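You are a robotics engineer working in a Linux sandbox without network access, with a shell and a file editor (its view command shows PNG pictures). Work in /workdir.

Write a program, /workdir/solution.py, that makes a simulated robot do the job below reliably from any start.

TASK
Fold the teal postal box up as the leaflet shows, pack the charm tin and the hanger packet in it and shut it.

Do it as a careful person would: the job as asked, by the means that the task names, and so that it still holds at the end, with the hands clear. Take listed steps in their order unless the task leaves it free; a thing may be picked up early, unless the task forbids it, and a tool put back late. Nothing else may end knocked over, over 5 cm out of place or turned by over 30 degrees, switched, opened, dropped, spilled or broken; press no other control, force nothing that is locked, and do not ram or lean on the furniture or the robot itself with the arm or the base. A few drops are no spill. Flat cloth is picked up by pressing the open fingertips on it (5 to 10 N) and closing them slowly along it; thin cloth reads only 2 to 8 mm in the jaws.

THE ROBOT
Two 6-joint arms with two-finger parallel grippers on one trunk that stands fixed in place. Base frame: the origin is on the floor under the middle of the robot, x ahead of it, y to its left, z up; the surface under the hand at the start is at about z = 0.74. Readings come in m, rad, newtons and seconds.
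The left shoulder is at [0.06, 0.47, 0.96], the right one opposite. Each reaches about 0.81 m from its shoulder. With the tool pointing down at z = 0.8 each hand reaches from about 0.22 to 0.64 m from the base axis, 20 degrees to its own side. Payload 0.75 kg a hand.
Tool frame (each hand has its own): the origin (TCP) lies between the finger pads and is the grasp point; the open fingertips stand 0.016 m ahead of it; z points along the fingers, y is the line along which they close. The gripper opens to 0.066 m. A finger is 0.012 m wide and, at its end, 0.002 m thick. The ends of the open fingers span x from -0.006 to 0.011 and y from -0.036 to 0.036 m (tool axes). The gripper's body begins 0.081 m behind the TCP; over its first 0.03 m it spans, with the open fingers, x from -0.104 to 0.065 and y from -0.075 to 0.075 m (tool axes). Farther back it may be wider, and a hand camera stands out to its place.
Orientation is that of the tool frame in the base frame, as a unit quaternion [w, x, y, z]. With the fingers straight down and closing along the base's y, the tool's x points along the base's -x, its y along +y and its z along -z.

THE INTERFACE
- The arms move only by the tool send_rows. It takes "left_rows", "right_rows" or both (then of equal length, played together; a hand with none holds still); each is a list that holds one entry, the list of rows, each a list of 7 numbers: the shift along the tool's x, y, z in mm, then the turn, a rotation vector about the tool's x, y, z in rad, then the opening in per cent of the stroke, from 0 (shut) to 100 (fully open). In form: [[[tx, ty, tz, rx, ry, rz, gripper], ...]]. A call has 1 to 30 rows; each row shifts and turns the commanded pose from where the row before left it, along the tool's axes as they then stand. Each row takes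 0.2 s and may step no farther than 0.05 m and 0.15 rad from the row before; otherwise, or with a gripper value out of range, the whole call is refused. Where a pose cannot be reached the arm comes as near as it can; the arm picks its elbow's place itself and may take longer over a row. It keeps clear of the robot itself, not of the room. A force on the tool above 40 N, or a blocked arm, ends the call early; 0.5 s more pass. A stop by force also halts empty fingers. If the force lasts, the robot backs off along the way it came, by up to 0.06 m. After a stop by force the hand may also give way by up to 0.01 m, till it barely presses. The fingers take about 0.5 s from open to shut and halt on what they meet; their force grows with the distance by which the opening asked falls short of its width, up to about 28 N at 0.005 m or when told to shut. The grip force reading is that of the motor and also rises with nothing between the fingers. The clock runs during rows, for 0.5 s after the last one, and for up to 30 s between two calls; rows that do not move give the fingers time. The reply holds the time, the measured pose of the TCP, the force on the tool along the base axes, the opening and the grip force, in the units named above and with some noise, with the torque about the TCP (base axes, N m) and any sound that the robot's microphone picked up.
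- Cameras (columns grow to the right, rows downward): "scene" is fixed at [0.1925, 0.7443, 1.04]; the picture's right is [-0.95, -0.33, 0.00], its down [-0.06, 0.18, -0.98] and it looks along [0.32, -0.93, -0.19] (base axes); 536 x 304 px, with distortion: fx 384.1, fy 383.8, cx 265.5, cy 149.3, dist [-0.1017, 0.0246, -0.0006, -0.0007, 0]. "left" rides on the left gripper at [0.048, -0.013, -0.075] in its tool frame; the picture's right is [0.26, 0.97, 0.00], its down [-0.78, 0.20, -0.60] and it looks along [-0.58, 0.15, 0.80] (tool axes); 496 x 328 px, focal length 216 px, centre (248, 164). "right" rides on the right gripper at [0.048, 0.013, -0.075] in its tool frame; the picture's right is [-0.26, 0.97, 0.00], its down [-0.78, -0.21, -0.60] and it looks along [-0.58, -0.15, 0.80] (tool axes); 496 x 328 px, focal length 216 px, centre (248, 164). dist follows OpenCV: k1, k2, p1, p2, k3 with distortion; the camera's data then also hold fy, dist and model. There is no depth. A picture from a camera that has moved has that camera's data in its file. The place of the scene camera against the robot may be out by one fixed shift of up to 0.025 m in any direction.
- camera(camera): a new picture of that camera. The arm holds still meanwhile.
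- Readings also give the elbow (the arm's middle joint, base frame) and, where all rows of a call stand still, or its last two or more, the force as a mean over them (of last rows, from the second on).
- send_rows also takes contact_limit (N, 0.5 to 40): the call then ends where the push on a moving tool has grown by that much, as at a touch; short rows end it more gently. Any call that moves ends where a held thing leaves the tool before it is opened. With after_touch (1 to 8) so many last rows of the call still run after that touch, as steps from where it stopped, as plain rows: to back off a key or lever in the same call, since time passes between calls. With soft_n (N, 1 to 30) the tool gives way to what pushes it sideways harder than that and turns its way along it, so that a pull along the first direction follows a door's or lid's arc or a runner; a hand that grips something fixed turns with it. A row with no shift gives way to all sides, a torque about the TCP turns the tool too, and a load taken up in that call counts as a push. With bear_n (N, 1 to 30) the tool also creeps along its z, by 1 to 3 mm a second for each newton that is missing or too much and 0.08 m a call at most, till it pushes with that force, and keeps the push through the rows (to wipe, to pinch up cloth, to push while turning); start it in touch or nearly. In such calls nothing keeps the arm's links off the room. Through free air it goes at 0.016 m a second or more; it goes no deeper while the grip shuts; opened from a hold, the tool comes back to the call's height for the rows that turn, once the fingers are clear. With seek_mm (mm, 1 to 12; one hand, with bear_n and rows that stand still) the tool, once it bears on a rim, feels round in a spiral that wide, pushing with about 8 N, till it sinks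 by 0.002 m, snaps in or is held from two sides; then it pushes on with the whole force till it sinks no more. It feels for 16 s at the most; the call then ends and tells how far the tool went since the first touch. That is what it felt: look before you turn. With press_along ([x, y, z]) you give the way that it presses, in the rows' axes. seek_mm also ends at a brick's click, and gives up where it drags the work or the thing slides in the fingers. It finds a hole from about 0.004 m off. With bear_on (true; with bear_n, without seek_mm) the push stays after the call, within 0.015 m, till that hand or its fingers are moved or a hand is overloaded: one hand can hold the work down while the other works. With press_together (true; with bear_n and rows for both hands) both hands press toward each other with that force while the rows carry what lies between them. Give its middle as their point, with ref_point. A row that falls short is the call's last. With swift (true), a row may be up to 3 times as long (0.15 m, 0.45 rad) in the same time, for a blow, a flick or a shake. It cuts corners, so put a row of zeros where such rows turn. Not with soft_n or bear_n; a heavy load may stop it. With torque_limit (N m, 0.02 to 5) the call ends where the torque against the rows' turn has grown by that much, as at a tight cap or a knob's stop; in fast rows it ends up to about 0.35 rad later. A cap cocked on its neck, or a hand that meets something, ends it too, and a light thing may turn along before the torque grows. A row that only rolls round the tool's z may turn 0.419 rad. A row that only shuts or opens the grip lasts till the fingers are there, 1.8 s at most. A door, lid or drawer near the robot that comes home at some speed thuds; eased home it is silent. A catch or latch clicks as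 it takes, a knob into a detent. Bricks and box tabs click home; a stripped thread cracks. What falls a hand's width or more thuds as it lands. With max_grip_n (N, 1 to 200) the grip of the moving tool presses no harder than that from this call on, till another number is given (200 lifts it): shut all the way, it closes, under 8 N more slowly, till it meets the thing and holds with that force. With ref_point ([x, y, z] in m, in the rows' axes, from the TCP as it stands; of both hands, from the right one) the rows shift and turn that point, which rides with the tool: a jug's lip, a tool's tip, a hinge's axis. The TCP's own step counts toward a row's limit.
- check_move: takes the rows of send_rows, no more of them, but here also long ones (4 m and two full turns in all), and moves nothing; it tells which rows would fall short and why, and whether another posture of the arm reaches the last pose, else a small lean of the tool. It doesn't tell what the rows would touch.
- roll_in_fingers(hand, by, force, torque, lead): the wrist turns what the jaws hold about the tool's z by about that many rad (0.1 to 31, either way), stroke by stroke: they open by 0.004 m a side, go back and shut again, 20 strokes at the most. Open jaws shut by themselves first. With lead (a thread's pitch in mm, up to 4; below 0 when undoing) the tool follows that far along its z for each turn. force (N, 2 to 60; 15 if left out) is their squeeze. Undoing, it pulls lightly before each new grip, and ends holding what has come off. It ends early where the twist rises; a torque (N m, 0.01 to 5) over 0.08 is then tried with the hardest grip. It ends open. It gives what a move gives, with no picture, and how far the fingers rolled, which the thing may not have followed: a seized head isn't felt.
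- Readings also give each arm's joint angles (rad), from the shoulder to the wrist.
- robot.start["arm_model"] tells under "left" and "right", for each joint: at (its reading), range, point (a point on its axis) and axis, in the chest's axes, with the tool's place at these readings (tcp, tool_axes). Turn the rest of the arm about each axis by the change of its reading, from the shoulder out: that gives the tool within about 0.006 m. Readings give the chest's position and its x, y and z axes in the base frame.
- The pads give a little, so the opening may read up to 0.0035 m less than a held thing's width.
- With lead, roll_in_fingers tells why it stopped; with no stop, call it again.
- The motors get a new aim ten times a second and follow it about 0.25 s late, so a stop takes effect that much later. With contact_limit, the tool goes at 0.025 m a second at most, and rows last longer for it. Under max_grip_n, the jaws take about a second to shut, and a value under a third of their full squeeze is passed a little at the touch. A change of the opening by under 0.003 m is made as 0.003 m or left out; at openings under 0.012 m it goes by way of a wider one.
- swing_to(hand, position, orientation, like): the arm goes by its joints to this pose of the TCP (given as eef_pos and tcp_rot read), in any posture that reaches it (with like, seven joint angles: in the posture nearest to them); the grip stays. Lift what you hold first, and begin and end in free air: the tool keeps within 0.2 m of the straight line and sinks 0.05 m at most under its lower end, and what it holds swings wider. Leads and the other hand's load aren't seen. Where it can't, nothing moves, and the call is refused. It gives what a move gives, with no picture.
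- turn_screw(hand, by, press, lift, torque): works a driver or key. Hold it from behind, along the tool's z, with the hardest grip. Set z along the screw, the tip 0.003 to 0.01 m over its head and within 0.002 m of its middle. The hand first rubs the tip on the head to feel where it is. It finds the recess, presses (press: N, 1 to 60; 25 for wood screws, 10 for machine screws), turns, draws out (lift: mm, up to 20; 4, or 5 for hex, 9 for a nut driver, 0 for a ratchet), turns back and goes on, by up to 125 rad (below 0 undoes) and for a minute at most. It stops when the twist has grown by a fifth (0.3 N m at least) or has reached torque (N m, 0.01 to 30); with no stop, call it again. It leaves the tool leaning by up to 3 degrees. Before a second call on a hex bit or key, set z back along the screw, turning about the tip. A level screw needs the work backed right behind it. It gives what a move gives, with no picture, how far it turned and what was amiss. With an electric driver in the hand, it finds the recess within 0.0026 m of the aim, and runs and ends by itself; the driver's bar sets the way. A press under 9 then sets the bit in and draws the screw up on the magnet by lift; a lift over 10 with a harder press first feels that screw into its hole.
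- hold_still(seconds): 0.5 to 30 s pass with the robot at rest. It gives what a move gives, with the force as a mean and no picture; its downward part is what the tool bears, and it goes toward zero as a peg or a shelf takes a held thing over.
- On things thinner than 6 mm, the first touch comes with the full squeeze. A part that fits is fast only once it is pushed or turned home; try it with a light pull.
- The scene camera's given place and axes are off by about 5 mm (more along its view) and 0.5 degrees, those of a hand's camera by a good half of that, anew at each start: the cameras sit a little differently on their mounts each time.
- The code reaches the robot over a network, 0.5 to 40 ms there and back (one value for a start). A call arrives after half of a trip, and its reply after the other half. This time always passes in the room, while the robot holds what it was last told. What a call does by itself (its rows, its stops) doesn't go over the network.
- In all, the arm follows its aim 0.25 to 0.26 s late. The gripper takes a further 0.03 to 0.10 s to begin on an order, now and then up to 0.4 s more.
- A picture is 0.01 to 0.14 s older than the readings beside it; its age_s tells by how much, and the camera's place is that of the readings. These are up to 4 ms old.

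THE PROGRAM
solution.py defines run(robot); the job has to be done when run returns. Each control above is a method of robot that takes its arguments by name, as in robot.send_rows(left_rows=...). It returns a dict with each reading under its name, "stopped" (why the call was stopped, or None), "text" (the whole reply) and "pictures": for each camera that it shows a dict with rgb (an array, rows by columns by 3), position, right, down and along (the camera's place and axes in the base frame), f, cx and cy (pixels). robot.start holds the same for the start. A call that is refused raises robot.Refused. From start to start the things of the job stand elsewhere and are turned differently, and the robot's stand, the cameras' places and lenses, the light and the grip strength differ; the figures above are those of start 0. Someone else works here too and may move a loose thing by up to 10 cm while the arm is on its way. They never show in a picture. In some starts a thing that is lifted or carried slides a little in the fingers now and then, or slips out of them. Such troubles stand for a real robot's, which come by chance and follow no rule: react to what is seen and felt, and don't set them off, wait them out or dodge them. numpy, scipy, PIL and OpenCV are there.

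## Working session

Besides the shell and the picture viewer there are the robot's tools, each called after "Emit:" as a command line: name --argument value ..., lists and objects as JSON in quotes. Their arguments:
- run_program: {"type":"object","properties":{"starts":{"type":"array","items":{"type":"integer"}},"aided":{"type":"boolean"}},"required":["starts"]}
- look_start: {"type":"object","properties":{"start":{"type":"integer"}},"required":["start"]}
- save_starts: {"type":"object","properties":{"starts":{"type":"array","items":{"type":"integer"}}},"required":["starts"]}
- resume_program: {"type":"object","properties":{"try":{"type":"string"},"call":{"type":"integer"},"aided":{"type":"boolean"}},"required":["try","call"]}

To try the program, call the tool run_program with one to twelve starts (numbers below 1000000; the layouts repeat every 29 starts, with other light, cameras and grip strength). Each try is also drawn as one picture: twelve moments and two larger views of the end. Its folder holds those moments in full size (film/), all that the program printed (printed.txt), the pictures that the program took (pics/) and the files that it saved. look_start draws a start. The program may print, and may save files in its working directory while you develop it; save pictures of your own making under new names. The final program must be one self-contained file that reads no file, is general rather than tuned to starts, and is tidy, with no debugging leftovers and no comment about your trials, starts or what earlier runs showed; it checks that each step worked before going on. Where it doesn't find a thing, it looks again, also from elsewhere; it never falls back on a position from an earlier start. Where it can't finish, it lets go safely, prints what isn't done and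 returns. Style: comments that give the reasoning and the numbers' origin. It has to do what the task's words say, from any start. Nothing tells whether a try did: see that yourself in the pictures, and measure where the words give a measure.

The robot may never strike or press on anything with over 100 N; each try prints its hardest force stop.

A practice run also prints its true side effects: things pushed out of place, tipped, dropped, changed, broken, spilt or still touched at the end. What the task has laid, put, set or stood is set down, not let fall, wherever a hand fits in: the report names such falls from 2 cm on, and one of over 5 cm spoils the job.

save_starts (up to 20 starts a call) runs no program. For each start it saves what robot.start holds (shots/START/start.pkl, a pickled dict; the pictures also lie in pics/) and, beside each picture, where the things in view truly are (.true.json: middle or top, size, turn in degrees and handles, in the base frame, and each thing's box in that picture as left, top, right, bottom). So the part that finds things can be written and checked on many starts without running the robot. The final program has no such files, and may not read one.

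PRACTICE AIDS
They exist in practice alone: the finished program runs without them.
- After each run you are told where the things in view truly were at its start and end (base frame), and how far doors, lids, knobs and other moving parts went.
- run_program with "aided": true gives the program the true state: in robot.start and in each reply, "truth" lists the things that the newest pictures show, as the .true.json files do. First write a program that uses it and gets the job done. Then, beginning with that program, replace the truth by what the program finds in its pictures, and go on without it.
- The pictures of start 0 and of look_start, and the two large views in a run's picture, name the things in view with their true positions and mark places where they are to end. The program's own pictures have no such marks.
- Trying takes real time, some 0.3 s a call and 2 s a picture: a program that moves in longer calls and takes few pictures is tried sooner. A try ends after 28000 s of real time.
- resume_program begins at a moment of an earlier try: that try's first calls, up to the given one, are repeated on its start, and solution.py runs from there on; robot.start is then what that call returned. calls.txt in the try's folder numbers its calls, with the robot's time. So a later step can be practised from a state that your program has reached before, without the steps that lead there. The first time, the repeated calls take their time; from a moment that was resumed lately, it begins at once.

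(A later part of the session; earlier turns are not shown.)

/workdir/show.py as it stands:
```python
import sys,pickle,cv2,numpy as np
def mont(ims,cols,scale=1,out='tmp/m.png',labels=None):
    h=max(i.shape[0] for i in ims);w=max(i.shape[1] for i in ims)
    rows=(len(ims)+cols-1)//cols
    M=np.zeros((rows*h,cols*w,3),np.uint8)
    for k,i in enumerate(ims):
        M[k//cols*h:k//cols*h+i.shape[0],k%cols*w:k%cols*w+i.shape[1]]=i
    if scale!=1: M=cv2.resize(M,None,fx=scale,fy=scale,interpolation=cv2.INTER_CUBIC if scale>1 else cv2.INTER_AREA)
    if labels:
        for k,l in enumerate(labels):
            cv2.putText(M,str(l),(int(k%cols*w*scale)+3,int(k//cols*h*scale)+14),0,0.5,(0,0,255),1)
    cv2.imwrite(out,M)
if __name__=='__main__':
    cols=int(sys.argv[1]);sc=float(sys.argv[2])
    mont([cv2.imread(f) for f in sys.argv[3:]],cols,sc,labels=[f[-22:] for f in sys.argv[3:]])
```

View /workdir/tmp/m.png

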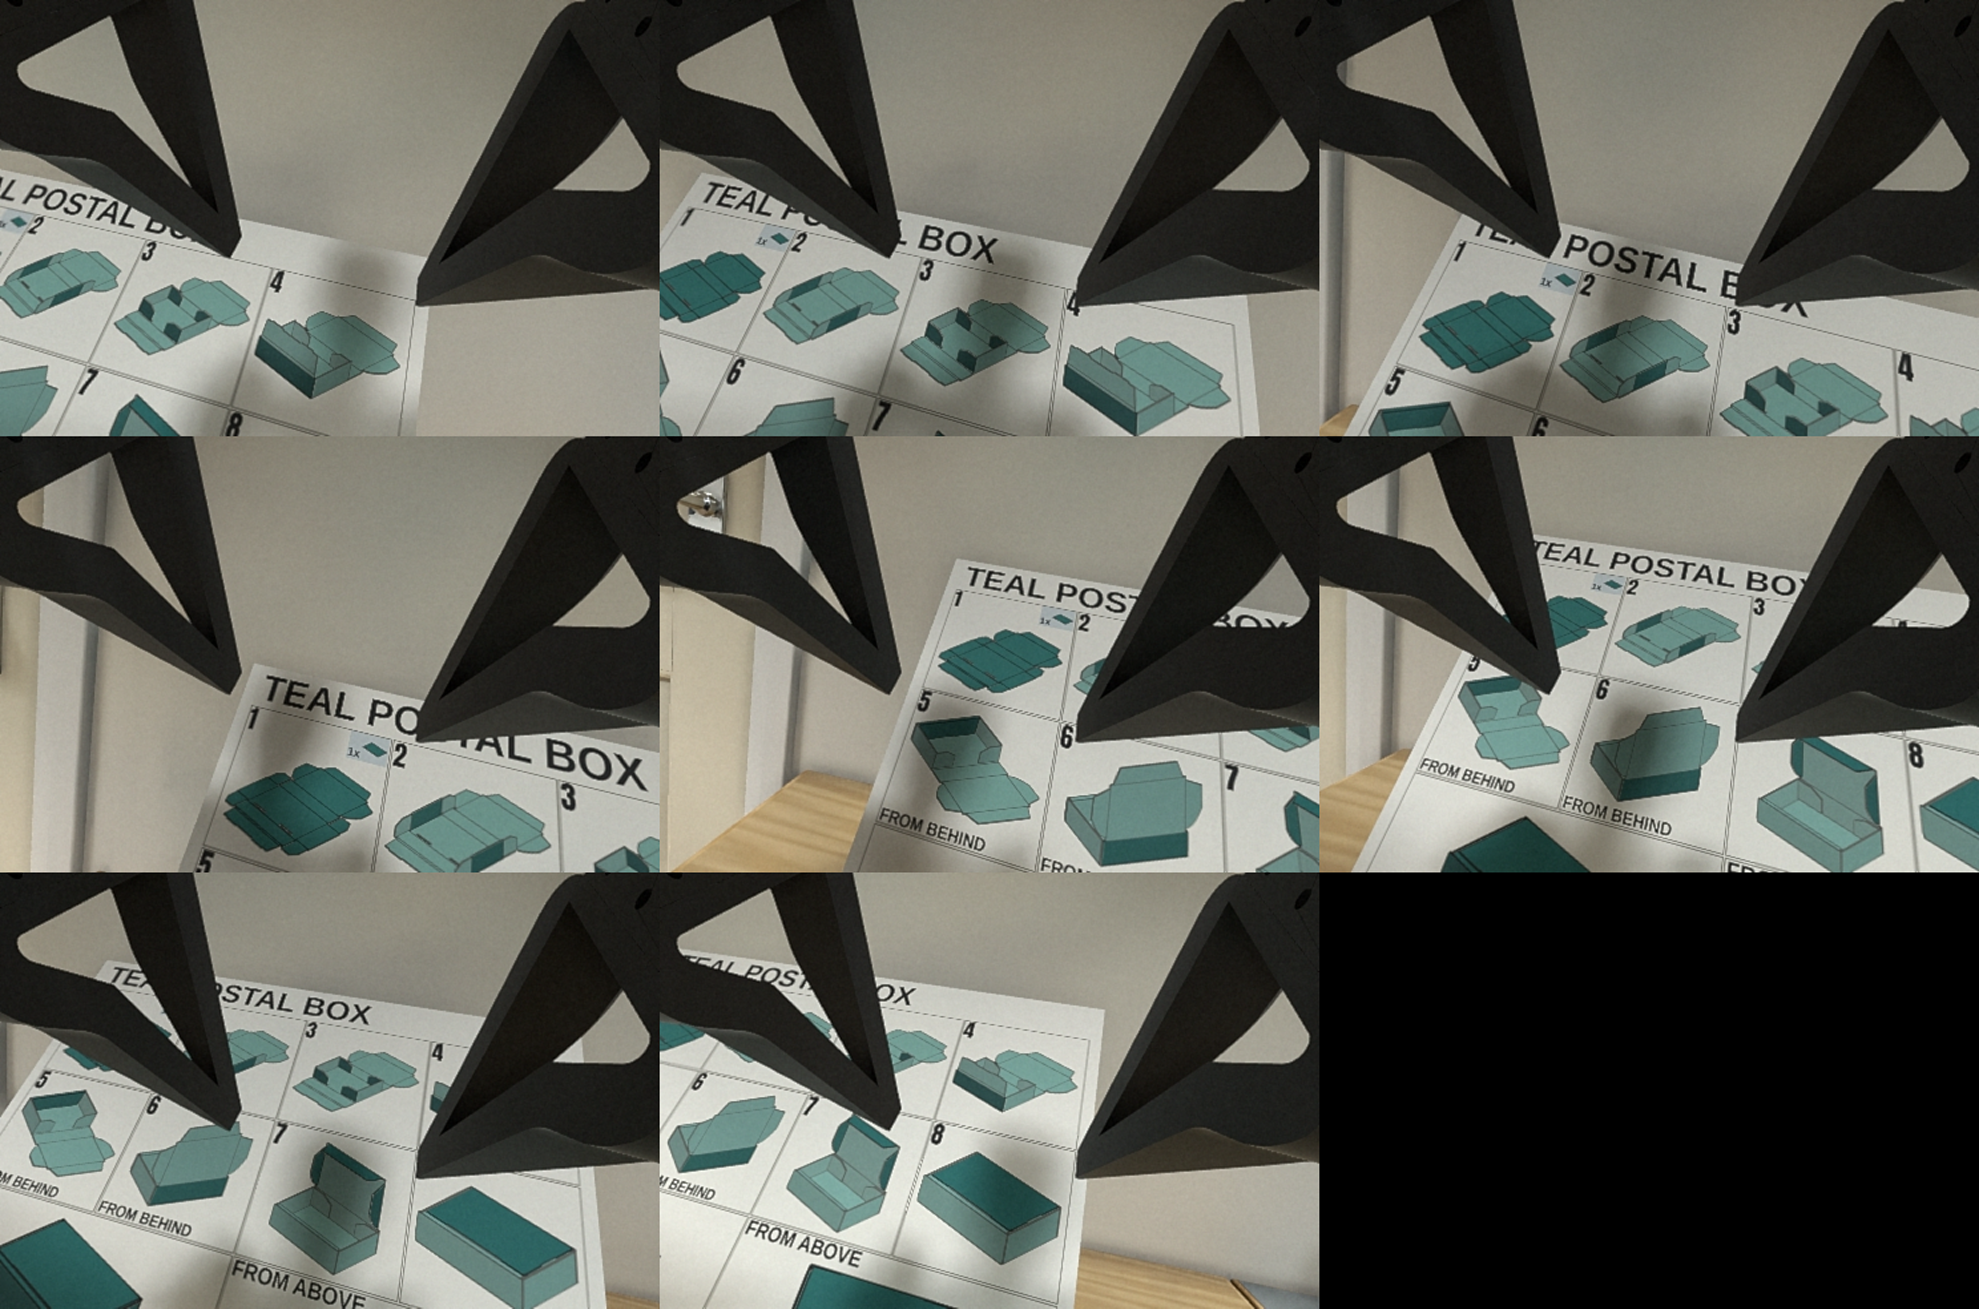

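```bash
cd /workdir
python3 - <<'E'
import json,numpy as np,collections
acc=collections.defaultdict(list)
for s in range(29):
    T={}
    for c in ['scene','left','right']:
        for t in json.load(open(f'/workdir/shots/{s}/pics/000_{c}.true.json'))['things']: T[t['name']]=t
    b=T['teal postal box'];c=np.array(b['centre'][:2])
    a=np.radians(b['yaw'])
    l=T.get('teal postal box lid flap') or T.get('teal postal box lid')
    d=np.array(l['centre'][:2])-c; a=np.arctan2(d[1],d[0])-np.pi/2
    R=np.array([[np.cos(a),np.sin(a)],[-np.sin(a),np.cos(a)]])
    for n,t in T.items():
        if n.startswith('teal'):
            for k in ['centre','pivot','top']:
                if k in t: acc[n,k].append(R@(np.array(t[k][:2])-c))
            if 'handles' in t: acc[n,'h'].append(R@(np.array(t['handles'][0][:2])-c))
for k in sorted(acc): print(k[0][16:],k[1],len(acc[k]),np.round(np.mean(acc[k],0)*1000,1),np.round(np.std(acc[k],0)*1000,1))
E
python3 - <<'E'
import pickle,numpy as np
for s in range(0,29):
    d=pickle.load(open(f'/workdir/shots/{s}/start.pkl','rb'))
    p=d['pictures']
    print(s,d['chest position'],np.round(d['left_eef_pos'],2),np.round(d['right_eef_pos'],2),p['scene']['position'],p['scene']['rgb'].shape[:2],p['scene']['f'],p['left']['rgb'].shape[:2],p['left']['f'],p['right']['f'],'dist' in p['left'])
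E
```

```text
0 [0.0, -0.0, 0.96] [0.33 0.13 1.  ] [ 0.33 -0.13  1.05] [0.1925 0.7443 1.04  ] (304, 536) 384.1 (328, 496) 216.2 216.2 False
1 [0.0001, -0.0003, 0.9598] [0.34 0.33 1.05] [ 0.29 -0.02  1.07] [ 0.3926 -0.6434  1.0891] (304, 536) 384.1 (328, 496) 216.2 216.2 False
2 [-0.0001, 0.0001, 0.9601] [0.34 0.1  0.98] [ 0.27 -0.1   1.06] [ 0.1362 -0.7524  1.2158] (304, 536) 384.1 (328, 496) 216.2 216.2 False
3 [0.0, -0.0002, 0.96] [0.43 0.29 0.98] [ 0.34 -0.09  0.99] [0.1271 0.6869 1.1512] (304, 536) 371.2 (328, 496) 216.2 216.2 False
4 [0.0, 0.0001, 0.9599] [0.34 0.07 0.99] [ 0.38 -0.32  1.07] [0.2121 0.6902 1.1954] (304, 536) 354.9 (328, 496) 216.2 216.2 False
5 [-0.0, -0.0002, 0.9601] [0.33 0.12 1.02] [ 0.39 -0.13  0.97] [0.146  0.7391 1.0444] (304, 536) 384.1 (328, 496) 216.2 216.2 False
6 [-0.0001, -0.0003, 0.96] [0.32 0.14 0.99] [ 0.32 -0.14  1.06] [ 0.1218 -0.0882  1.684 ] (304, 536) 299.1 (328, 496) 216.2 216.2 False
7 [-0.0001, -0.0, 0.96] [0.32 0.72 0.98] [ 0.42 -0.21  0.99] [ 0.1612 -1.0765  1.1218] (304, 536) 384.1 (328, 496) 216.2 216.2 False
8 [-0.0001, 0.0001, 0.96] [0.34 0.09 1.02] [ 0.31 -0.16  1.05] [ 0.1557 -0.8001  1.1927] (304, 536) 375.4 (328, 496) 216.2 216.2 False
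9 [0.0001, 0.0, 0.96] [0.27 0.1  1.07] [ 0.33 -0.14  1.  ] [0.2269 0.7371 1.2339] (304, 536) 377.8 (328, 496) 216.2 216.2 False
10 [-0.0001, 0.0001, 0.9601] [0.33 0.11 1.  ] [ 0.37 -0.18  1.01] [0.1135 0.7205 1.2067] (304, 536) 361.8 (328, 496) 216.2 216.2 False
11 [-0.0, -0.0002, 0.9602] [0.35 0.05 1.03] [ 0.35 -0.32  1.01] [ 0.0784 -0.7961  1.1406] (304, 536) 384.1 (328, 496) 216.2 216.2 False
12 [-0.0, -0.0001, 0.9599] [0.28 0.05 1.07] [ 0.3  -0.18  1.07] [0.064  0.6612 1.2269] (304, 536) 384.1 (328, 496) 216.2 216.2 False
13 [0.0001, 0.0, 0.96] [0.34 0.1  1.05] [ 0.3  -0.18  1.07] [ 0.1711 -0.8598  1.139 ] (304, 536) 384.1 (328, 496) 216.2 216.2 False
14 [0.0001, -0.0001, 0.96] [0.35 0.02 1.01] [ 0.32 -0.35  1.07] [ 0.1994 -0.8285  1.18  ] (304, 536) 384.1 (328, 496) 216.2 216.2 False
15 [-0.0, -0.0, 0.9602] [0.35 0.02 1.  ] [ 0.41 -0.38  1.03] [ 0.0734 -0.8498  1.1156] (304, 536) 384.1 (328, 496) 216.2 216.2 False
16 [-0.0, -0.0, 0.96] [0.33 0.12 1.  ] [ 0.35 -0.23  1.06] [ 0.069  -0.7656  1.1996] (304, 536) 358.6 (328, 496) 216.2 216.2 False
17 [0.0002, -0.0, 0.9599] [0.32 0.14 1.03] [ 0.28 -0.07  1.02] [ 0.1849 -0.7615  1.1159] (304, 536) 384.1 (328, 496) 216.2 216.2 False
18 [0.0001, -0.0002, 0.9598] [0.41 0.27 0.97] [ 0.34 -0.09  1.  ] [0.0809 0.835  1.1058] (304, 536) 384.1 (328, 496) 216.2 216.2 False
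19 [-0.0, -0.0002, 0.96] [0.33 0.13 1.  ] [ 0.38 -0.17  0.99] [0.1137 0.7534 1.1433] (304, 536) 384.1 (328, 496) 216.2 216.2 False
20 [0.0002, -0.0001, 0.9599] [0.32 0.31 1.02] [ 0.35 -0.06  0.98] [0.0364 0.1265 1.6726] (304, 536) 340.5 (328, 496) 216.2 216.2 False
21 [-0.0, -0.0, 0.9599] [0.4  0.41 1.05] [ 0.29 -0.02  1.06] [ 0.3079 -0.6305  1.0579] (304, 536) 384.1 (328, 496) 216.2 216.2 False
22 [-0.0001, 0.0, 0.9599] [0.34 0.08 1.02] [ 0.42 -0.25  0.98] [ 0.3244 -0.8059  1.0809] (304, 536) 384.1 (328, 496) 216.2 216.2 False
23 [-0.0, 0.0, 0.96] [0.34 0.09 1.02] [ 0.31 -0.17  1.07] [ 0.1283 -0.8169  1.1898] (304, 536) 384.1 (328, 496) 216.2 216.2 False
24 [-0.0001, 0.0002, 0.9599] [ 0.29 -0.01  0.94] [ 0.4  -0.31  1.  ] [ 0.0602 -0.8021  1.0743] (304, 536) 384.1 (328, 496) 216.2 216.2 False
25 [-0.0, -0.0, 0.9599] [0.39 0.14 0.97] [ 0.36 -0.21  1.01] [0.1065 0.7083 1.1975] (304, 536) 378.0 (328, 496) 216.2 216.2 False
26 [-0.0002, -0.0001, 0.9601] [0.35 0.05 0.96] [ 0.38 -0.35  0.98] [0.2678 0.6085 1.2274] (304, 536) 384.1 (328, 496) 216.2 216.2 False
27 [0.0, 0.0001, 0.96] [0.34 0.1  1.03] [ 0.4  -0.32  1.02] [0.2376 0.7138 1.0386] (304, 536) 384.1 (328, 496) 216.2 216.2 False
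28 [0.0, -0.0002, 0.96] [0.28 0.07 1.04] [ 0.42 -0.24  0.98] [0.2417 0.7585 1.2247] (304, 536) 372.6 (328, 496) 216.2 216.2 FalseTraceback (most recent call last):
  File "<stdin>", line 10, in <module>
TypeError: 'NoneType' object is not subscriptable
```

```bash
cd /workdir; python3 - <<'E'
import json,numpy as np,collections
acc=collections.defaultdict(list)
for s in range(29):
    T={}
    for c in ['scene','left','right']:
        for t in json.load(open(f'/workdir/shots/{s}/pics/000_{c}.true.json'))['things']: T[t['name']]=t
    b=T['teal postal box'];c=np.array(b['centre'][:2])
    a=np.radians(b['yaw'])
    l=T.get('teal postal box lid flap') or T.get('teal postal box lid')
    if l is None: print(s,list(T));continue
    d=np.array(l['centre'][:2])-c; a=np.arctan2(d[1],d[0])-np.pi/2
    R=np.array([[np.cos(a),np.sin(a)],[-np.sin(a),np.cos(a)]])
    for n,t in T.items():
        if n.startswith('teal'):
            for k in ['centre','pivot','top']:
                if k in t: acc[n,k].append(R@(np.array(t[k][:2])-c))
            if 'handles' in t: acc[n,'h'].append(R@(np.array(t['handles'][0][:2])-c))
for k in sorted(acc): print(k[0][16:],k[1],len(acc[k]),np.round(np.mean(acc[k],0)*1000,1),np.round(np.std(acc[k],0)*1000,1))
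E
```

```text
8 ['teal postal box', 'charm tin', 'teal postal box inside', 'hanger packet', 'teal postal box left front ear', 'teal postal box left side', 'teal postal box right front ear', 'teal postal box right side', 'teal postal box front wall', 'teal postal box left back ear', 'teal postal box wall top', 'teal postal box inner wall', 'teal postal box right back ear', 'teal postal box back wall', 'teal postal box left lid wing', 'teal postal box right lid wing']
 centre 28 [0. 0.] [0. 0.]
back wall centre 27 [-0.  73.6] [0.3 0.4]
back wall pivot 27 [ 0.  54.1] [0.3 0.4]
front wall centre 27 [ -0. -74.] [0.6 0.3]
front wall pivot 27 [  0.1 -54.2] [0.6 0.4]
inner wall centre 24 [   0.2 -119.2] [0.6 0.4]
inner wall h 24 [ 1.000e-01 -1.303e+02] [0.6 0.5]
inner wall pivot 24 [  0.1 -99.9] [0.6 0.4]
inside top 28 [-0.   1.6] [0.4 0.4]
left back ear centre 26 [-95.8  72.9] [0.3 0.5]
left back ear h 26 [-87.8  89.1] [0.4 0.5]
left back ear pivot 26 [-96.7  50.6] [0.3 0.4]
left front ear centre 22 [-95.8 -75.1] [0.5 0.5]
left front ear h 22 [-87.8 -93.1] [0.6 0.3]
left front ear pivot 22 [-96.7 -50.8] [0.5 0.5]
left lid wing centre 21 [-86.  144.4] [0.5 0.4]
left lid wing h 21 [-95.1 153.1] [0.3 0.5]
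left lid wing pivot 21 [-72.1 142.2] [0.4 0.3]
left side centre 26 [-96.1  -0.1] [0.3 0.5]
left side pivot 26 [-76.4  -0.1] [0.4 0.4]
lid centre 28 [ -0.  142.3] [0.3 0.4]
lid pivot 28 [-0.  93.1] [0.3 0.4]
lid flap centre 16 [  0.  206.2] [0.  0.2]
lid flap h 16 [1.000e-01 2.142e+02] [0.4 0.3]
lid flap pivot 16 [ -0.  191.1] [0.4 0.3]
right back ear centre 23 [95.7 73. ] [0.3 0.5]
right back ear h 23 [91.7 89.2] [0.4 0.4]
right back ear pivot 23 [96.9 50.7] [0.3 0.5]
right front ear centre 23 [ 95.9 -74.9] [0.6 0.4]
right front ear h 23 [ 91.9 -93.3] [0.6 0.5]
right front ear pivot 23 [ 96.7 -50.8] [0.4 0.5]
right lid wing centre 17 [ 85.9 144.6] [0.3 0.5]
right lid wing h 17 [ 95.1 153.2] [0.4 0.4]
right lid wing pivot 17 [ 71.8 142.2] [0.4 0.4]
right side centre 24 [96.2  0.1] [0.4 0.4]
right side pivot 24 [76.5 -0. ] [0.4 0.4]
wall top centre 27 [ -0.  -96.8] [0.6 0.4]
wall top pivot 27 [  0.1 -93.2] [0.6 0.3]
```

```bash
cd /workdir; mkdir -p src; cat > src/a_base.py <<'E'
import numpy as np
import cv2
from scipy.spatial.transform import Rotation, Slerp
from scipy.optimize import least_squares
from scipy import ndimage

X, Y, Z = np.eye(3)
HANDS = ("left", "right")
SHOULDER = {"left": np.array([0.06, 0.47, 0.96]), "right": np.array([0.06, -0.47, 0.96])}
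UPPER, FORE, HAND = 0.3058, 0.300, 0.1997
DOWN = np.diag([-1.0, 1.0, -1.0])


def vec(*a):
    return np.array(a, float)


def unit(a):
    return np.asarray(a, float) / np.linalg.norm(a)


def rot(axis, deg):
    return Rotation.from_rotvec(unit(axis) * np.radians(deg)).as_matrix()


def expm(rv):
    return cv2.Rodrigues(np.asarray(rv, float))[0]


def logm(R):
    return Rotation.from_matrix(R).as_rotvec()


def from_quat(q):
    return Rotation.from_quat([q[1], q[2], q[3], q[0]]).as_matrix()


def to_quat(R):
    q = Rotation.from_matrix(R).as_quat()
    return [float(q[3]), float(q[0]), float(q[1]), float(q[2])]


def frame(z, x=None, y=None):
    z = unit(z)
    if x is not None:
        y = unit(np.cross(z, x))
    else:
        y = unit(y - z * np.dot(y, z))
    return np.column_stack([np.cross(y, z), y, z])


def ry(a):
    c, s = np.cos(a), np.sin(a)
    return np.array([[c, 0, s], [0, 1, 0], [-s, 0, c]])


def rz(a):
    c, s = np.cos(a), np.sin(a)
    return np.array([[c, -s, 0], [s, c, 0], [0, 0, 1]])


def rx(a):
    c, s = np.cos(a), np.sin(a)
    return np.array([[1, 0, 0], [0, c, -s], [0, s, c]])


SIGN = {"left": -1.0, "right": 1.0}
KNEE = 0.196


def fk(hand, q, full=False):
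    s = SIGN[hand]
    A = rz(s * q[0])
    elbow = SHOULDER[hand] + A @ ry(q[1] + KNEE) @ Z * UPPER
    B = A @ ry(q[1] + q[2])
    wrist = elbow + B @ Z * FORE
    C = B @ rz(s * q[3]) @ ry(q[4])
    R = C @ rz(s * q[5])
    p = wrist + R[:, 2] * HAND
    if full:
        axes = np.array([s * Z, A[:, 1], A[:, 1], s * B[:, 2], C[:, 1], s * C[:, 2]])
        pts = np.array([SHOULDER[hand], SHOULDER[hand], elbow, wrist, wrist, wrist])
        return p, R, axes, pts
    return p, R


def ik(hand, p, R, flip=False):
    s = SIGN[hand]
    w = p - R[:, 2] * HAND - SHOULDER[hand]
    d = np.linalg.norm(w)
    dd = min(d, UPPER + FORE - 1e-6)
    phi = np.arctan2(w[1], w[0])
    pitch = np.arctan2(np.hypot(w[0], w[1]), w[2])
    a = np.arccos((UPPER**2 + dd**2 - FORE**2) / (2 * UPPER * dd))
    b = np.arccos((FORE**2 + dd**2 - UPPER**2) / (2 * FORE * dd))
    q1 = pitch - a - KNEE
    q2 = pitch + b - q1
    W = (rz(phi) @ ry(q1 + q2)).T @ R
    q4 = np.arccos(np.clip(W[2, 2], -1, 1)) * (-1 if flip else 1)
    k = np.sign(q4) or 1
    q3 = np.arctan2(k * W[1, 2], k * W[0, 2])
    q5 = np.arctan2(k * W[2, 1], -k * W[2, 0])
    return vec(s * phi, q1, q2, s * q3, q4, s * q5), d
E
cat > tmp/t.py <<'E'
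exec(open('src/a_base.py').read())
import pickle
for s in [0,1,7,24]:
    d=pickle.load(open(f'shots/{s}/start.pkl','rb'))
    for h in HANDS:
        q=np.delete(d[h+'_joint angles'],2)
        p,R=fk(h,q)
        print(np.round((p-d[h+'_eef_pos'])*1000,1),np.round(logm(R.T@from_quat(d[h+'_tcp_rot'])),3),np.round(ik(h,p,R)[0]-q,3))
for h,q,p,r in [('right',[0.984, 0.853, 0.66, -0.592, 1.265, 1.058],[0.499, -0.0006, 0.9756],[0.338, -0.002, 0.941, -0.004])]:
    pp,R=fk(h,q);print(pp-p,logm(R.T@from_quat(r)))
E
python3 tmp/t.py
```

```text
[-0.5 -0.3 -0.4] [-0.    -0.003 -0.002] [ 0. -0.  0. -0.  0.  0.]
[ 0.1 -0.1 -0.1] [-0.001 -0.002 -0.001] [-0.  0.  0. -0. -0.  0.]
[ 0.2  0.2 -0.3] [-0.001 -0.001  0.001] [-0.  0. -0.  0.  0. -0.]
[-0.4  0.2 -0.3] [-0.001 -0.001  0.002] [ 0. -0. -0. -0.  0.  0.]
[0.1 0.1 0.3] [ 0.001 -0.001 -0.001] [ 0. -0.  0. -0.  0.  0.]
[ 0.  -0.1 -0.3] [-0.001  0.001  0.001] [ 0.  0. -0.  0.  0.  0.]
[ 0.1 -0.3  0.4] [-0.001 -0.001 -0.001] [ 0.  0. -0. -0.  0. -0.]
[-0.  -0.1 -0.4] [-0.001 -0.002  0.001] [ 0.  0. -0. -0.  0.  0.]
[ 0.0003972  -0.00050163 -0.00014001] [-0.00011456 -0.00188262 -0.00153819]
```

```bash
cd /workdir; cat > src/b_rig0.py <<'E'
import pickle, time
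class Rig:
    def __init__(self, robot):
        self.robot = robot
        self.last = robot.start
        self.cmd = {h: self.pose(h) for h in HANDS}
        self.grip = {h: 100 * self.last[h + "_grip_width"] / 0.066 for h in HANDS}
        self.log = []
        self.truth = robot.start.get('truth')
    def pose(self, h):
        return np.array(self.last[h + "_eef_pos"]), from_quat(self.last[h + "_tcp_rot"])
    def joints(self, h):
        return np.delete(self.last[h + "_joint angles"], 2)
    def rec(self, kind, r, **kw):
        self.log.append(dict(kind=kind, r=r, cmd=dict(self.cmd), **kw))
        self.truth = r.get('truth', self.truth)
    def save(self, name='log.pkl'):
        pickle.dump(self.log, open(name, 'wb'))
    def rows(self, h, poses, grips):
        p, R = self.cmd[h]
        out = []
        for (p1, R1), g in zip(poses, grips):
            out.append([float(v) for v in (*(R.T @ (p1 - p) * 1000), *logm(R.T @ R1), min(100, max(0, g)))])
            p, R = p1, R1
        return out
    def play(self, paths, grips=None, **kw):
        n = len(next(iter(paths.values())))
        grips = grips or {}
        for i in range(0, n, 30):
            args = {}
            for h, ps in paths.items():
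                g = np.broadcast_to(grips.get(h, self.grip[h]), (n,))
                args[h + "_rows"] = [self.rows(h, ps[i:i + 30], g[i:i + 30])]
                self.grip[h] = float(g[i:i + 30][-1])
            r = self.robot.send_rows(**args, **kw)
            self.last = r
            bad = r["stopped"] or "out of reach" in r["text"]
            for h, ps in paths.items():
                self.cmd[h] = self.pose(h) if bad else ps[i:i + 30][-1]
            self.rec('move', r, hands=list(paths))
            if bad:
                print("STOP", r["stopped"], [l for l in r["text"].split("\n") if "reach" in l or 'stop' in l])
                return False
            for l in r['text'].split('\n'):
                if 'sound' in l or 'hear' in l: print(l)
        return True
    def move(self, goals, step=0.03, turn=0.12, grips=None, n=1, **kw):
        for h, (p, R) in goals.items():
            p0, R0 = self.cmd[h]
            n = max(n, int(np.ceil(np.linalg.norm(p - p0) / step)), int(np.ceil(np.linalg.norm(logm(R0.T @ R)) / turn)))
        paths = {}
        for h, (p, R) in goals.items():
            p0, R0 = self.cmd[h]
            rv = logm(R0.T @ R)
            paths[h] = [(p0 + (p - p0) * t, R0 @ expm(rv * t)) for t in np.arange(1, n + 1) / n]
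        return self.play(paths, grips, **kw)
    def look(self, cam):
        r = self.robot.camera(camera=cam)
        self.rec('pic', r, cam=cam, state=self.last)
        return r["pictures"][cam]
E
cat > tmp/e1.py <<'E'
def run(robot):
    g=Rig(robot)
    T={t['name']:t for t in g.truth}
    c=np.array(T['teal postal box']['centre']); a=np.radians(T['teal postal box']['yaw'])
    c=c+0.04*vec(-np.sin(a),np.cos(a),0)
    rng=np.random.default_rng(0)
    g.move({'left':(vec(0.3,0.35,1.05),DOWN),'right':(vec(0.3,-0.35,1.05),DOWN)})
    for h in HANDS:
        s=-SIGN[h]
        k=0
        while k<22:
            z=unit(vec(rng.uniform(-0.4,0.6),-s*rng.uniform(-0.1,0.9),-1))
            R=frame(z,x=rot(Z,-s*rng.uniform(-20,110))@-X)
            tgt=c+vec(*rng.uniform(-0.06,0.06,2),0)
            look=R@unit(vec(-0.25,0,1))
            p=tgt-look*rng.uniform(0.16,0.33)-R@vec(0.048,0,-0.075)
            q,d=ik(h,p,R)
            if d>0.585 or p[2]<0.83 or q[4]>2.1 or q[4]<0.4 or p[0]<0.25 or p[0]>0.45 or abs(q[5])>2.8: continue
            k+=1
            g.move({h:(p,R)})
            g.look(h)
        for op in [100,75,50,25,0,100]:
            g.move({h:g.cmd[h]},grips={h:op},n=4); g.look(h)
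        g.move({h:(vec(0.3,s*0.35,1.05),DOWN)})
    g.look('scene')
    g.save()
E
cat src/a_base.py src/b_rig0.py tmp/e1.py > solution.py
```

```text
(no output)
```

Emit:
run_program --starts '[6,10,2]' --aided true

```text
start 6: the program ran to its end; ended at 138 s after 116 calls; force stops 0; side effects: none; picture: runs/005_start6/film.png
truly, at the start (base frame, m): teal postal box middle [0.306, 0.013, 0.741], turned -91.0 degrees; charm tin middle [0.273, 0.275, 0.748], turned 32.0 degrees; teal postal box inside top [0.307, 0.012, 0.743], turned -91.0 degrees; hanger packet middle [0.328, -0.231, 0.748], turned -15.0 degrees; teal postal box left side middle [0.307, 0.109, 0.741], turned to 0.0 degrees (shut 90.0, open 0.0); teal postal box left back ear middle [0.38, 0.107, 0.741], turned to 0.0 degrees (shut 90.0, open 0.0); teal postal box left front ear middle [0.232, 0.11, 0.741], turned to -0.0 degrees (shut 90.0, open 0.0); teal postal box left lid wing middle [0.451, 0.096, 0.741], turned to 0.0 degrees (shut 90.0, open 0.0); teal postal box back wall middle [0.379, 0.011, 0.741], turned to -0.0 degrees (shut 90.0, open 0.0); teal postal box front wall middle [0.232, 0.014, 0.741], turned to -0.0 degrees (shut 90.0, open 0.0); teal postal box wall top middle [0.209, 0.014, 0.741], turned to -0.0 degrees (shut 90.0, open 0.0); teal postal box inner wall middle [0.186, 0.014, 0.741], turned to 0.0 degrees (shut 90.0, open 0.0); teal postal box lid middle [0.448, 0.01, 0.741], turned to -0.0 degrees (shut 90.0, open 0.0); teal postal box right side middle [0.304, -0.084, 0.741], turned to 0.0 degrees (shut 90.0, open 0.0); teal postal box right back ear middle [0.377, -0.084, 0.741], turned to 0.0 degrees (shut 90.0, open 0.0);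 teal postal box right front ear middle [0.229, -0.082, 0.741], turned to -0.0 degrees (shut 90.0, open 0.0)
truly, at the end (base frame, m): teal postal box middle [0.306, 0.013, 0.741], turned -91.0 degrees; charm tin middle [0.273, 0.275, 0.748], turned 32.0 degrees; teal postal box inside top [0.307, 0.012, 0.743], turned -91.0 degrees; hanger packet middle [0.328, -0.231, 0.748], turned -15.0 degrees; glass cabochon middle [0.3, -0.55, 0.758], turned -90.0 degrees; inked core middle [0.38, -0.55, 0.76], turned -90.0 degrees; sample charm middle [0.454, -0.55, 0.754], turned -90.0 degrees; teal postal box left side middle [0.307, 0.109, 0.741], turned to 0.0 degrees (shut 90.0, open 0.0); teal postal box left front ear middle [0.232, 0.11, 0.741], turned to -0.0 degrees (shut 90.0, open 0.0); left layer board middle [0.375, -0.585, 0.749], turned -90.0 degrees; teal postal box left back ear middle [0.38, 0.107, 0.741], turned to 0.0 degrees (shut 90.0, open 0.0); teal postal box right side middle [0.304, -0.084, 0.741], turned to 0.0 degrees (shut 90.0, open 0.0); brass bezel middle [0.31, -0.62, 0.752], turned -90.0 degrees; picture disc middle [0.38, -0.62, 0.758], turned -90.0 degrees; teal postal box right back ear middle [0.377, -0.084, 0.741], turned to 0.0 degrees (shut 90.0, open 0.0); teal postal box right front ear middle [0.229, -0.082, 0.741], turned to -0.0 degrees (shut 90.0, open 0.0)
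truly, parts that move: teal postal box left side turns from 90 (shut) to 0 (open) degrees: 0 at the start, 0 to 0 on the way, 0 at the end; teal postal box left back ear turns from 90 (shut) to 0 (open) degrees: 0 at the start, 0 to 0 on the way, 0 at the end; teal postal box left front ear turns from 90 (shut) to 0 (open) degrees: -0 at the start, -0 to -0 on the way, -0 at the end; teal postal box left lid wing turns from 90 (shut) to 0 (open) degrees: 0 at the start, 0 to 0 on the way, 0 at the end; teal postal box back wall turns from 90 (shut) to 0 (open) degrees: -0 at the start, -0 to -0 on the way, -0 at the end; teal postal box front wall turns from 90 (shut) to 0 (open) degrees: -0 at the start, -0 to -0 on the way, -0 at the end; teal postal box wall top turns from 90 (shut) to 0 (open) degrees: -0 at the start, -0 to -0 on the way, -0 at the end; teal postal box inner wall turns from 90 (shut) to 0 (open) degrees: 0 at the start, 0 to 0 on the way, 0 at the end

start 10: the program ran to its end; ended at 135 s after 116 calls; force stops 0; side effects: none; picture: runs/005_start10/film.png
truly, at the start (base frame, m): teal postal box middle [0.332, -0.012, 0.741], turned -106.0 degrees; charm tin middle [0.35, 0.272, 0.748], turned -37.0 degrees; teal postal box inside top [0.333, -0.012, 0.743], turned -106.0 degrees; hanger packet middle [0.331, -0.245, 0.748], turned -1.0 degrees; teal postal box left side middle [0.358, 0.081, 0.741], turned to 0.0 degrees (shut 90.0, open 0.0); teal postal box left front ear middle [0.285, 0.101, 0.741], turned to -0.0 degrees (shut 90.0, open 0.0); teal postal box right back ear middle [0.376, -0.124, 0.741], turned to 0.0 degrees (shut 90.0, open 0.0); teal postal box left back ear middle [0.428, 0.061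, 0.741], turned to 0.0 degrees (shut 90.0, open 0.0); teal postal box right lid wing middle [0.448, -0.133, 0.741], turned to 0.0 degrees (shut 90.0, open 0.0); teal postal box front wall middle [0.261, 0.008, 0.741], turned to -0.0 degrees (shut 90.0, open 0.0); teal postal box right side middle [0.306, -0.104, 0.741], turned to 0.0 degrees (shut 90.0, open 0.0); teal postal box wall top middle [0.239, 0.014, 0.741], turned to -0.0 degrees (shut 90.0, open 0.0); teal postal box inner wall middle [0.217, 0.02, 0.741], turned to 0.0 degrees (shut 90.0, open 0.0); teal postal box back wall middle [0.403, -0.032, 0.741], turned to -0.0 degrees (shut 90.0, open 0.0); teal postal box lid middle [0.469, -0.05, 0.741], turned to -0.0 degrees (shut 90.0, open 0.0); teal postal box left lid wing middle [0.494, 0.032, 0.741], turned to 0.0 degrees (shut 90.0, open 0.0)
truly, at the end (base frame, m): teal postal box middle [0.332, -0.012, 0.741], turned -106.0 degrees; charm tin middle [0.35, 0.272, 0.748], turned -37.0 degrees; teal postal box inside top [0.333, -0.012, 0.743], turned -106.0 degrees; hanger packet middle [0.331, -0.245, 0.748], turned -1.0 degrees; glass cabochon middle [0.35, -0.5, 0.758], turned -90.0 degrees; inked core middle [0.43, -0.5, 0.76], turned -90.0 degrees; brass bezel middle [0.36, -0.57, 0.752], turned -90.0 degrees; left layer board middle [0.425, -0.535, 0.749], turned -90.0 degrees; teal postal box right back ear middle [0.376, -0.124, 0.741], turned to 0.0 degrees (shut 90.0, open 0.0); sample charm middle [0.504, -0.5, 0.754], turned -90.0 degrees; teal postal box right side middle [0.306, -0.104, 0.741], turned to 0.0 degrees (shut 90.0, open 0.0); picture disc middle [0.43, -0.57, 0.758], turned -90.0 degrees; teal postal box left front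 ear middle [0.285, 0.101, 0.741], turned to -0.0 degrees (shut 90.0, open 0.0); teal postal box right lid wing middle [0.448, -0.133, 0.741], turned to 0.0 degrees (shut 90.0, open 0.0); teal postal box right front ear middle [0.234, -0.084, 0.741], turned to -0.0 degrees (shut 90.0, open 0.0); teal postal box left side middle [0.358, 0.081, 0.741], turned to 0.0 degrees (shut 90.0, open 0.0)
truly, parts that move: teal postal box left side turns from 90 (shut) to 0 (open) degrees: 0 at the start, 0 to 0 on the way, 0 at the end; teal postal box left front ear turns from 90 (shut) to 0 (open) degrees: -0 at the start, -0 to -0 on the way, -0 at the end; teal postal box right back ear turns from 90 (shut) to 0 (open) degrees: 0 at the start, 0 to 0 on the way, 0 at the end; teal postal box left back ear turns from 90 (shut) to 0 (open) degrees: 0 at the start, 0 to 0 on the way, 0 at the end; teal postal box right lid wing turns from 90 (shut) to 0 (open) degrees: 0 at the start, 0 to 0 on the way, 0 at the end; teal postal box front wall turns from 90 (shut) to 0 (open) degrees: -0 at the start, -0 to -0 on the way, -0 at the end; teal postal box right side turns from 90 (shut) to 0 (open) degrees: 0 at the start, 0 to 0 on the way, 0 at the end; teal postal box wall top turns from 90 (shut) to 0 (open) degrees: -0 at the start, -0 to -0 on the way, -0 at the end

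start 2: the program ran to its end; ended at 138 s after 116 calls; force stops 0; side effects: none; picture: runs/005_start2/film.png
truly, at the start (base frame, m): teal postal box middle [0.399, 0.024, 0.741], turned -123.0 degrees; charm tin middle [0.493, 0.212, 0.748], turned -138.0 degrees; teal postal box inside top [0.4, 0.023, 0.743], turned -123.0 degrees; hanger packet middle [0.531, -0.323, 0.748], turned 20.0 degrees; teal postal box wall top middle [0.318, 0.077, 0.741], turned to -0.0 degrees (shut 90.0, open 0.0); teal postal box inner wall middle [0.299, 0.089, 0.741], turned to 0.0 degrees (shut 90.0, open 0.0); teal postal box front wall middle [0.337, 0.064, 0.741], turned to -0.0 degrees (shut 90.0, open 0.0); teal postal box left front ear middle [0.389, 0.145, 0.741], turned to -0.0 degrees (shut 90.0, open 0.0); teal postal box left side middle [0.451, 0.104, 0.741], turned to 0.0 degrees (shut 90.0, open 0.0); teal postal box right front ear middle [0.283, -0.015, 0.741], turned to -0.0 degrees (shut 90.0, open 0.0); teal postal box right side middle [0.346, -0.057, 0.741], turned to 0.0 degrees (shut 90.0, open 0.0); teal postal box back wall middle [0.46, -0.017, 0.741], turned to -0.0 degrees (shut 90.0, open 0.0); teal postal box left back ear middle [0.512, 0.064, 0.741], turned to 0.0 degrees (shut 90.0, open 0.0); teal postal box right back ear middle [0.407, -0.097, 0.741], turned to 0.0 degrees (shut 90.0, open 0.0); teal postal box lid middle [0.518, -0.055, 0.741], turned to -0.0 degrees (shut 90.0, open 0.0); teal postal box left lid wing middle [0.567, 0.016, 0.741], turned to 0.0 degrees (shut 90.0, open 0.0)
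truly, at the end (base frame, m): teal postal box middle [0.399, 0.024, 0.741], turned -123.0 degrees; charm tin middle [0.493, 0.212, 0.748], turned -138.0 degrees; teal postal box inside top [0.4, 0.023, 0.743], turned -123.0 degrees; hanger packet middle [0.531, -0.323, 0.748], turned 20.0 degrees; teal postal box left front ear middle [0.389, 0.145, 0.741], turned to -0.0 degrees (shut 90.0, open 0.0); teal postal box inner wall middle [0.299, 0.089, 0.741], turned to 0.0 degrees (shut 90.0, open 0.0); teal postal box right back ear middle [0.407, -0.097, 0.741], turned to 0.0 degrees (shut 90.0, open 0.0); teal postal box wall top middle [0.318, 0.077, 0.741], turned to -0.0 degrees (shut 90.0, open 0.0); teal postal box right lid wing middle [0.472, -0.128, 0.741], turned to 0.0 degrees (shut 90.0, open 0.0); inked core middle [0.53, -0.55, 0.76], turned -90.0 degrees; teal postal box front wall middle [0.337, 0.064, 0.741], turned to -0.0 degrees (shut 90.0, open 0.0); teal postal box left side middle [0.451, 0.104, 0.741], turned to 0.0 degrees (shut 90.0, open 0.0); teal postal box right side middle [0.346, -0.057, 0.741], turned to 0.0 degrees (shut 90.0, open 0.0); brass bezel middle [0.46, -0.62, 0.752], turned -90.0 degrees; left layer board middle [0.525, -0.585, 0.749], turned -90.0 degrees
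truly, parts that move: teal postal box wall top turns from 90 (shut) to 0 (open) degrees: -0 at the start, -0 to -0 on the way, -0 at the end; teal postal box inner wall turns from 90 (shut) to 0 (open) degrees: 0 at the start, 0 to 0 on the way, 0 at the end; teal postal box front wall turns from 90 (shut) to 0 (open) degrees: -0 at the start, -0 to -0 on the way, -0 at the end; teal postal box left front ear turns from 90 (shut) to 0 (open) degrees: -0 at the start, -0 to -0 on the way, -0 at the end; teal postal box left side turns from 90 (shut) to 0 (open) degrees: 0 at the start, 0 to 0 on the way, 0 at the end; teal postal box right front ear turns from 90 (shut) to 0 (open) degrees: -0 at the start, -0 to -0 on the way, -0 at the end; teal postal box right side turns from 90 (shut) to 0 (open) degrees: 0 at the start, 0 to 0 on the way, 0 at the end; teal postal box back wall turns from 90 (shut) to 0 (open) degrees: -0 at the start, -0 to -0 on the way, -0 at the end
```

```bash
cd /workdir; ls runs; for R in $(ls -d runs/*|tail -3); do cat $R/printed.txt; ls $R; done; R=$(ls -d runs/*start6|tail -1); python3 show.py 5 0.8 $(ls $R/pics/*left.png | tail -28 | head -20)
```

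```text
003_start0
004_start1
005_start10
005_start2
005_start6
calls.txt
film
film.png
log.pkl
pics
printed.txt
solution.py
calls.txt
film
film.png
log.pkl
pics
printed.txt
solution.py
calls.txt
film
film.png
log.pkl
pics
printed.txt
solution.py
```

View /workdir/tmp/m.png

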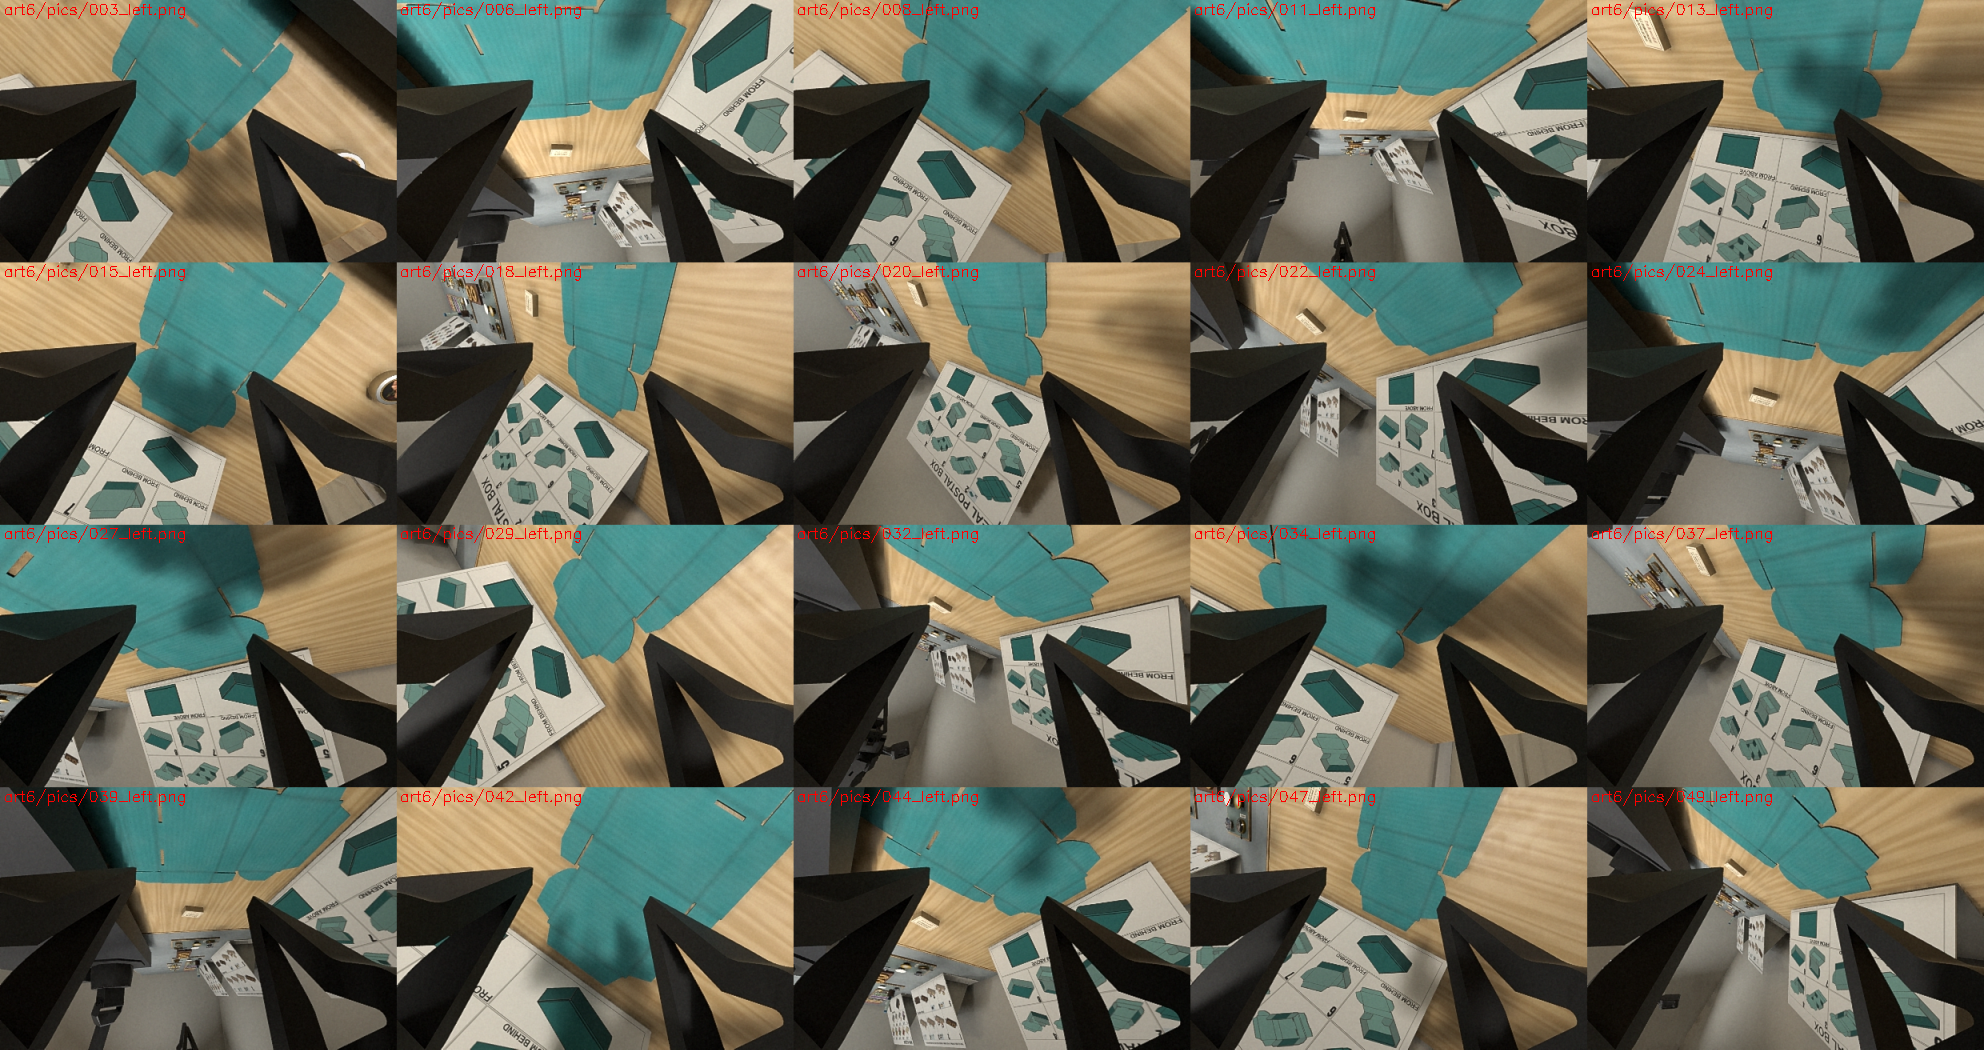

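```bash
cd /workdir; cat > tmp/rect.py <<'E'
exec(open('src/a_base.py').read())
import pickle,show
def camof(p): return np.array(p['position']),np.column_stack([p['right'],p['down'],p['along']])
def rectify(p,c,a,S=3,z=0.743):
    us=np.arange(-130*S,130*S)/S/1000;vs=-np.arange(-235*S,160*S)/S/1000
    U,V=np.meshgrid(us,vs)
    P=np.stack([c[0]+U*np.cos(a)-V*np.sin(a),c[1]+U*np.sin(a)+V*np.cos(a),U*0+z],-1)
    t,R=camof(p);Q=(P-t)@R
    x=Q[...,0]/Q[...,2]*p['f']+p['cx'];y=Q[...,1]/Q[...,2]*p['f']+p['cy']
    x[Q[...,2]<0.01]=-10
    return cv2.remap(p['rgb'][...,::-1],x.astype('f4'),y.astype('f4'),cv2.INTER_CUBIC)
if __name__=='__main__':
    L=pickle.load(open('runs/005_start2/log.pkl','rb'))
    pics=[l for l in L if l['kind']=='pic']
    T={t['name']:t for t in pics[0]['r']['truth']}['teal postal box']
    ims=[rectify(l['r']['pictures'][l['cam']],T['centre'],np.radians(T['yaw']),1) for l in pics[:22]+pics[28:50]]
    show.mont(ims,11,0.69,labels=range(44))
E
python3 tmp/rect.py
```

```text
(no output)
```

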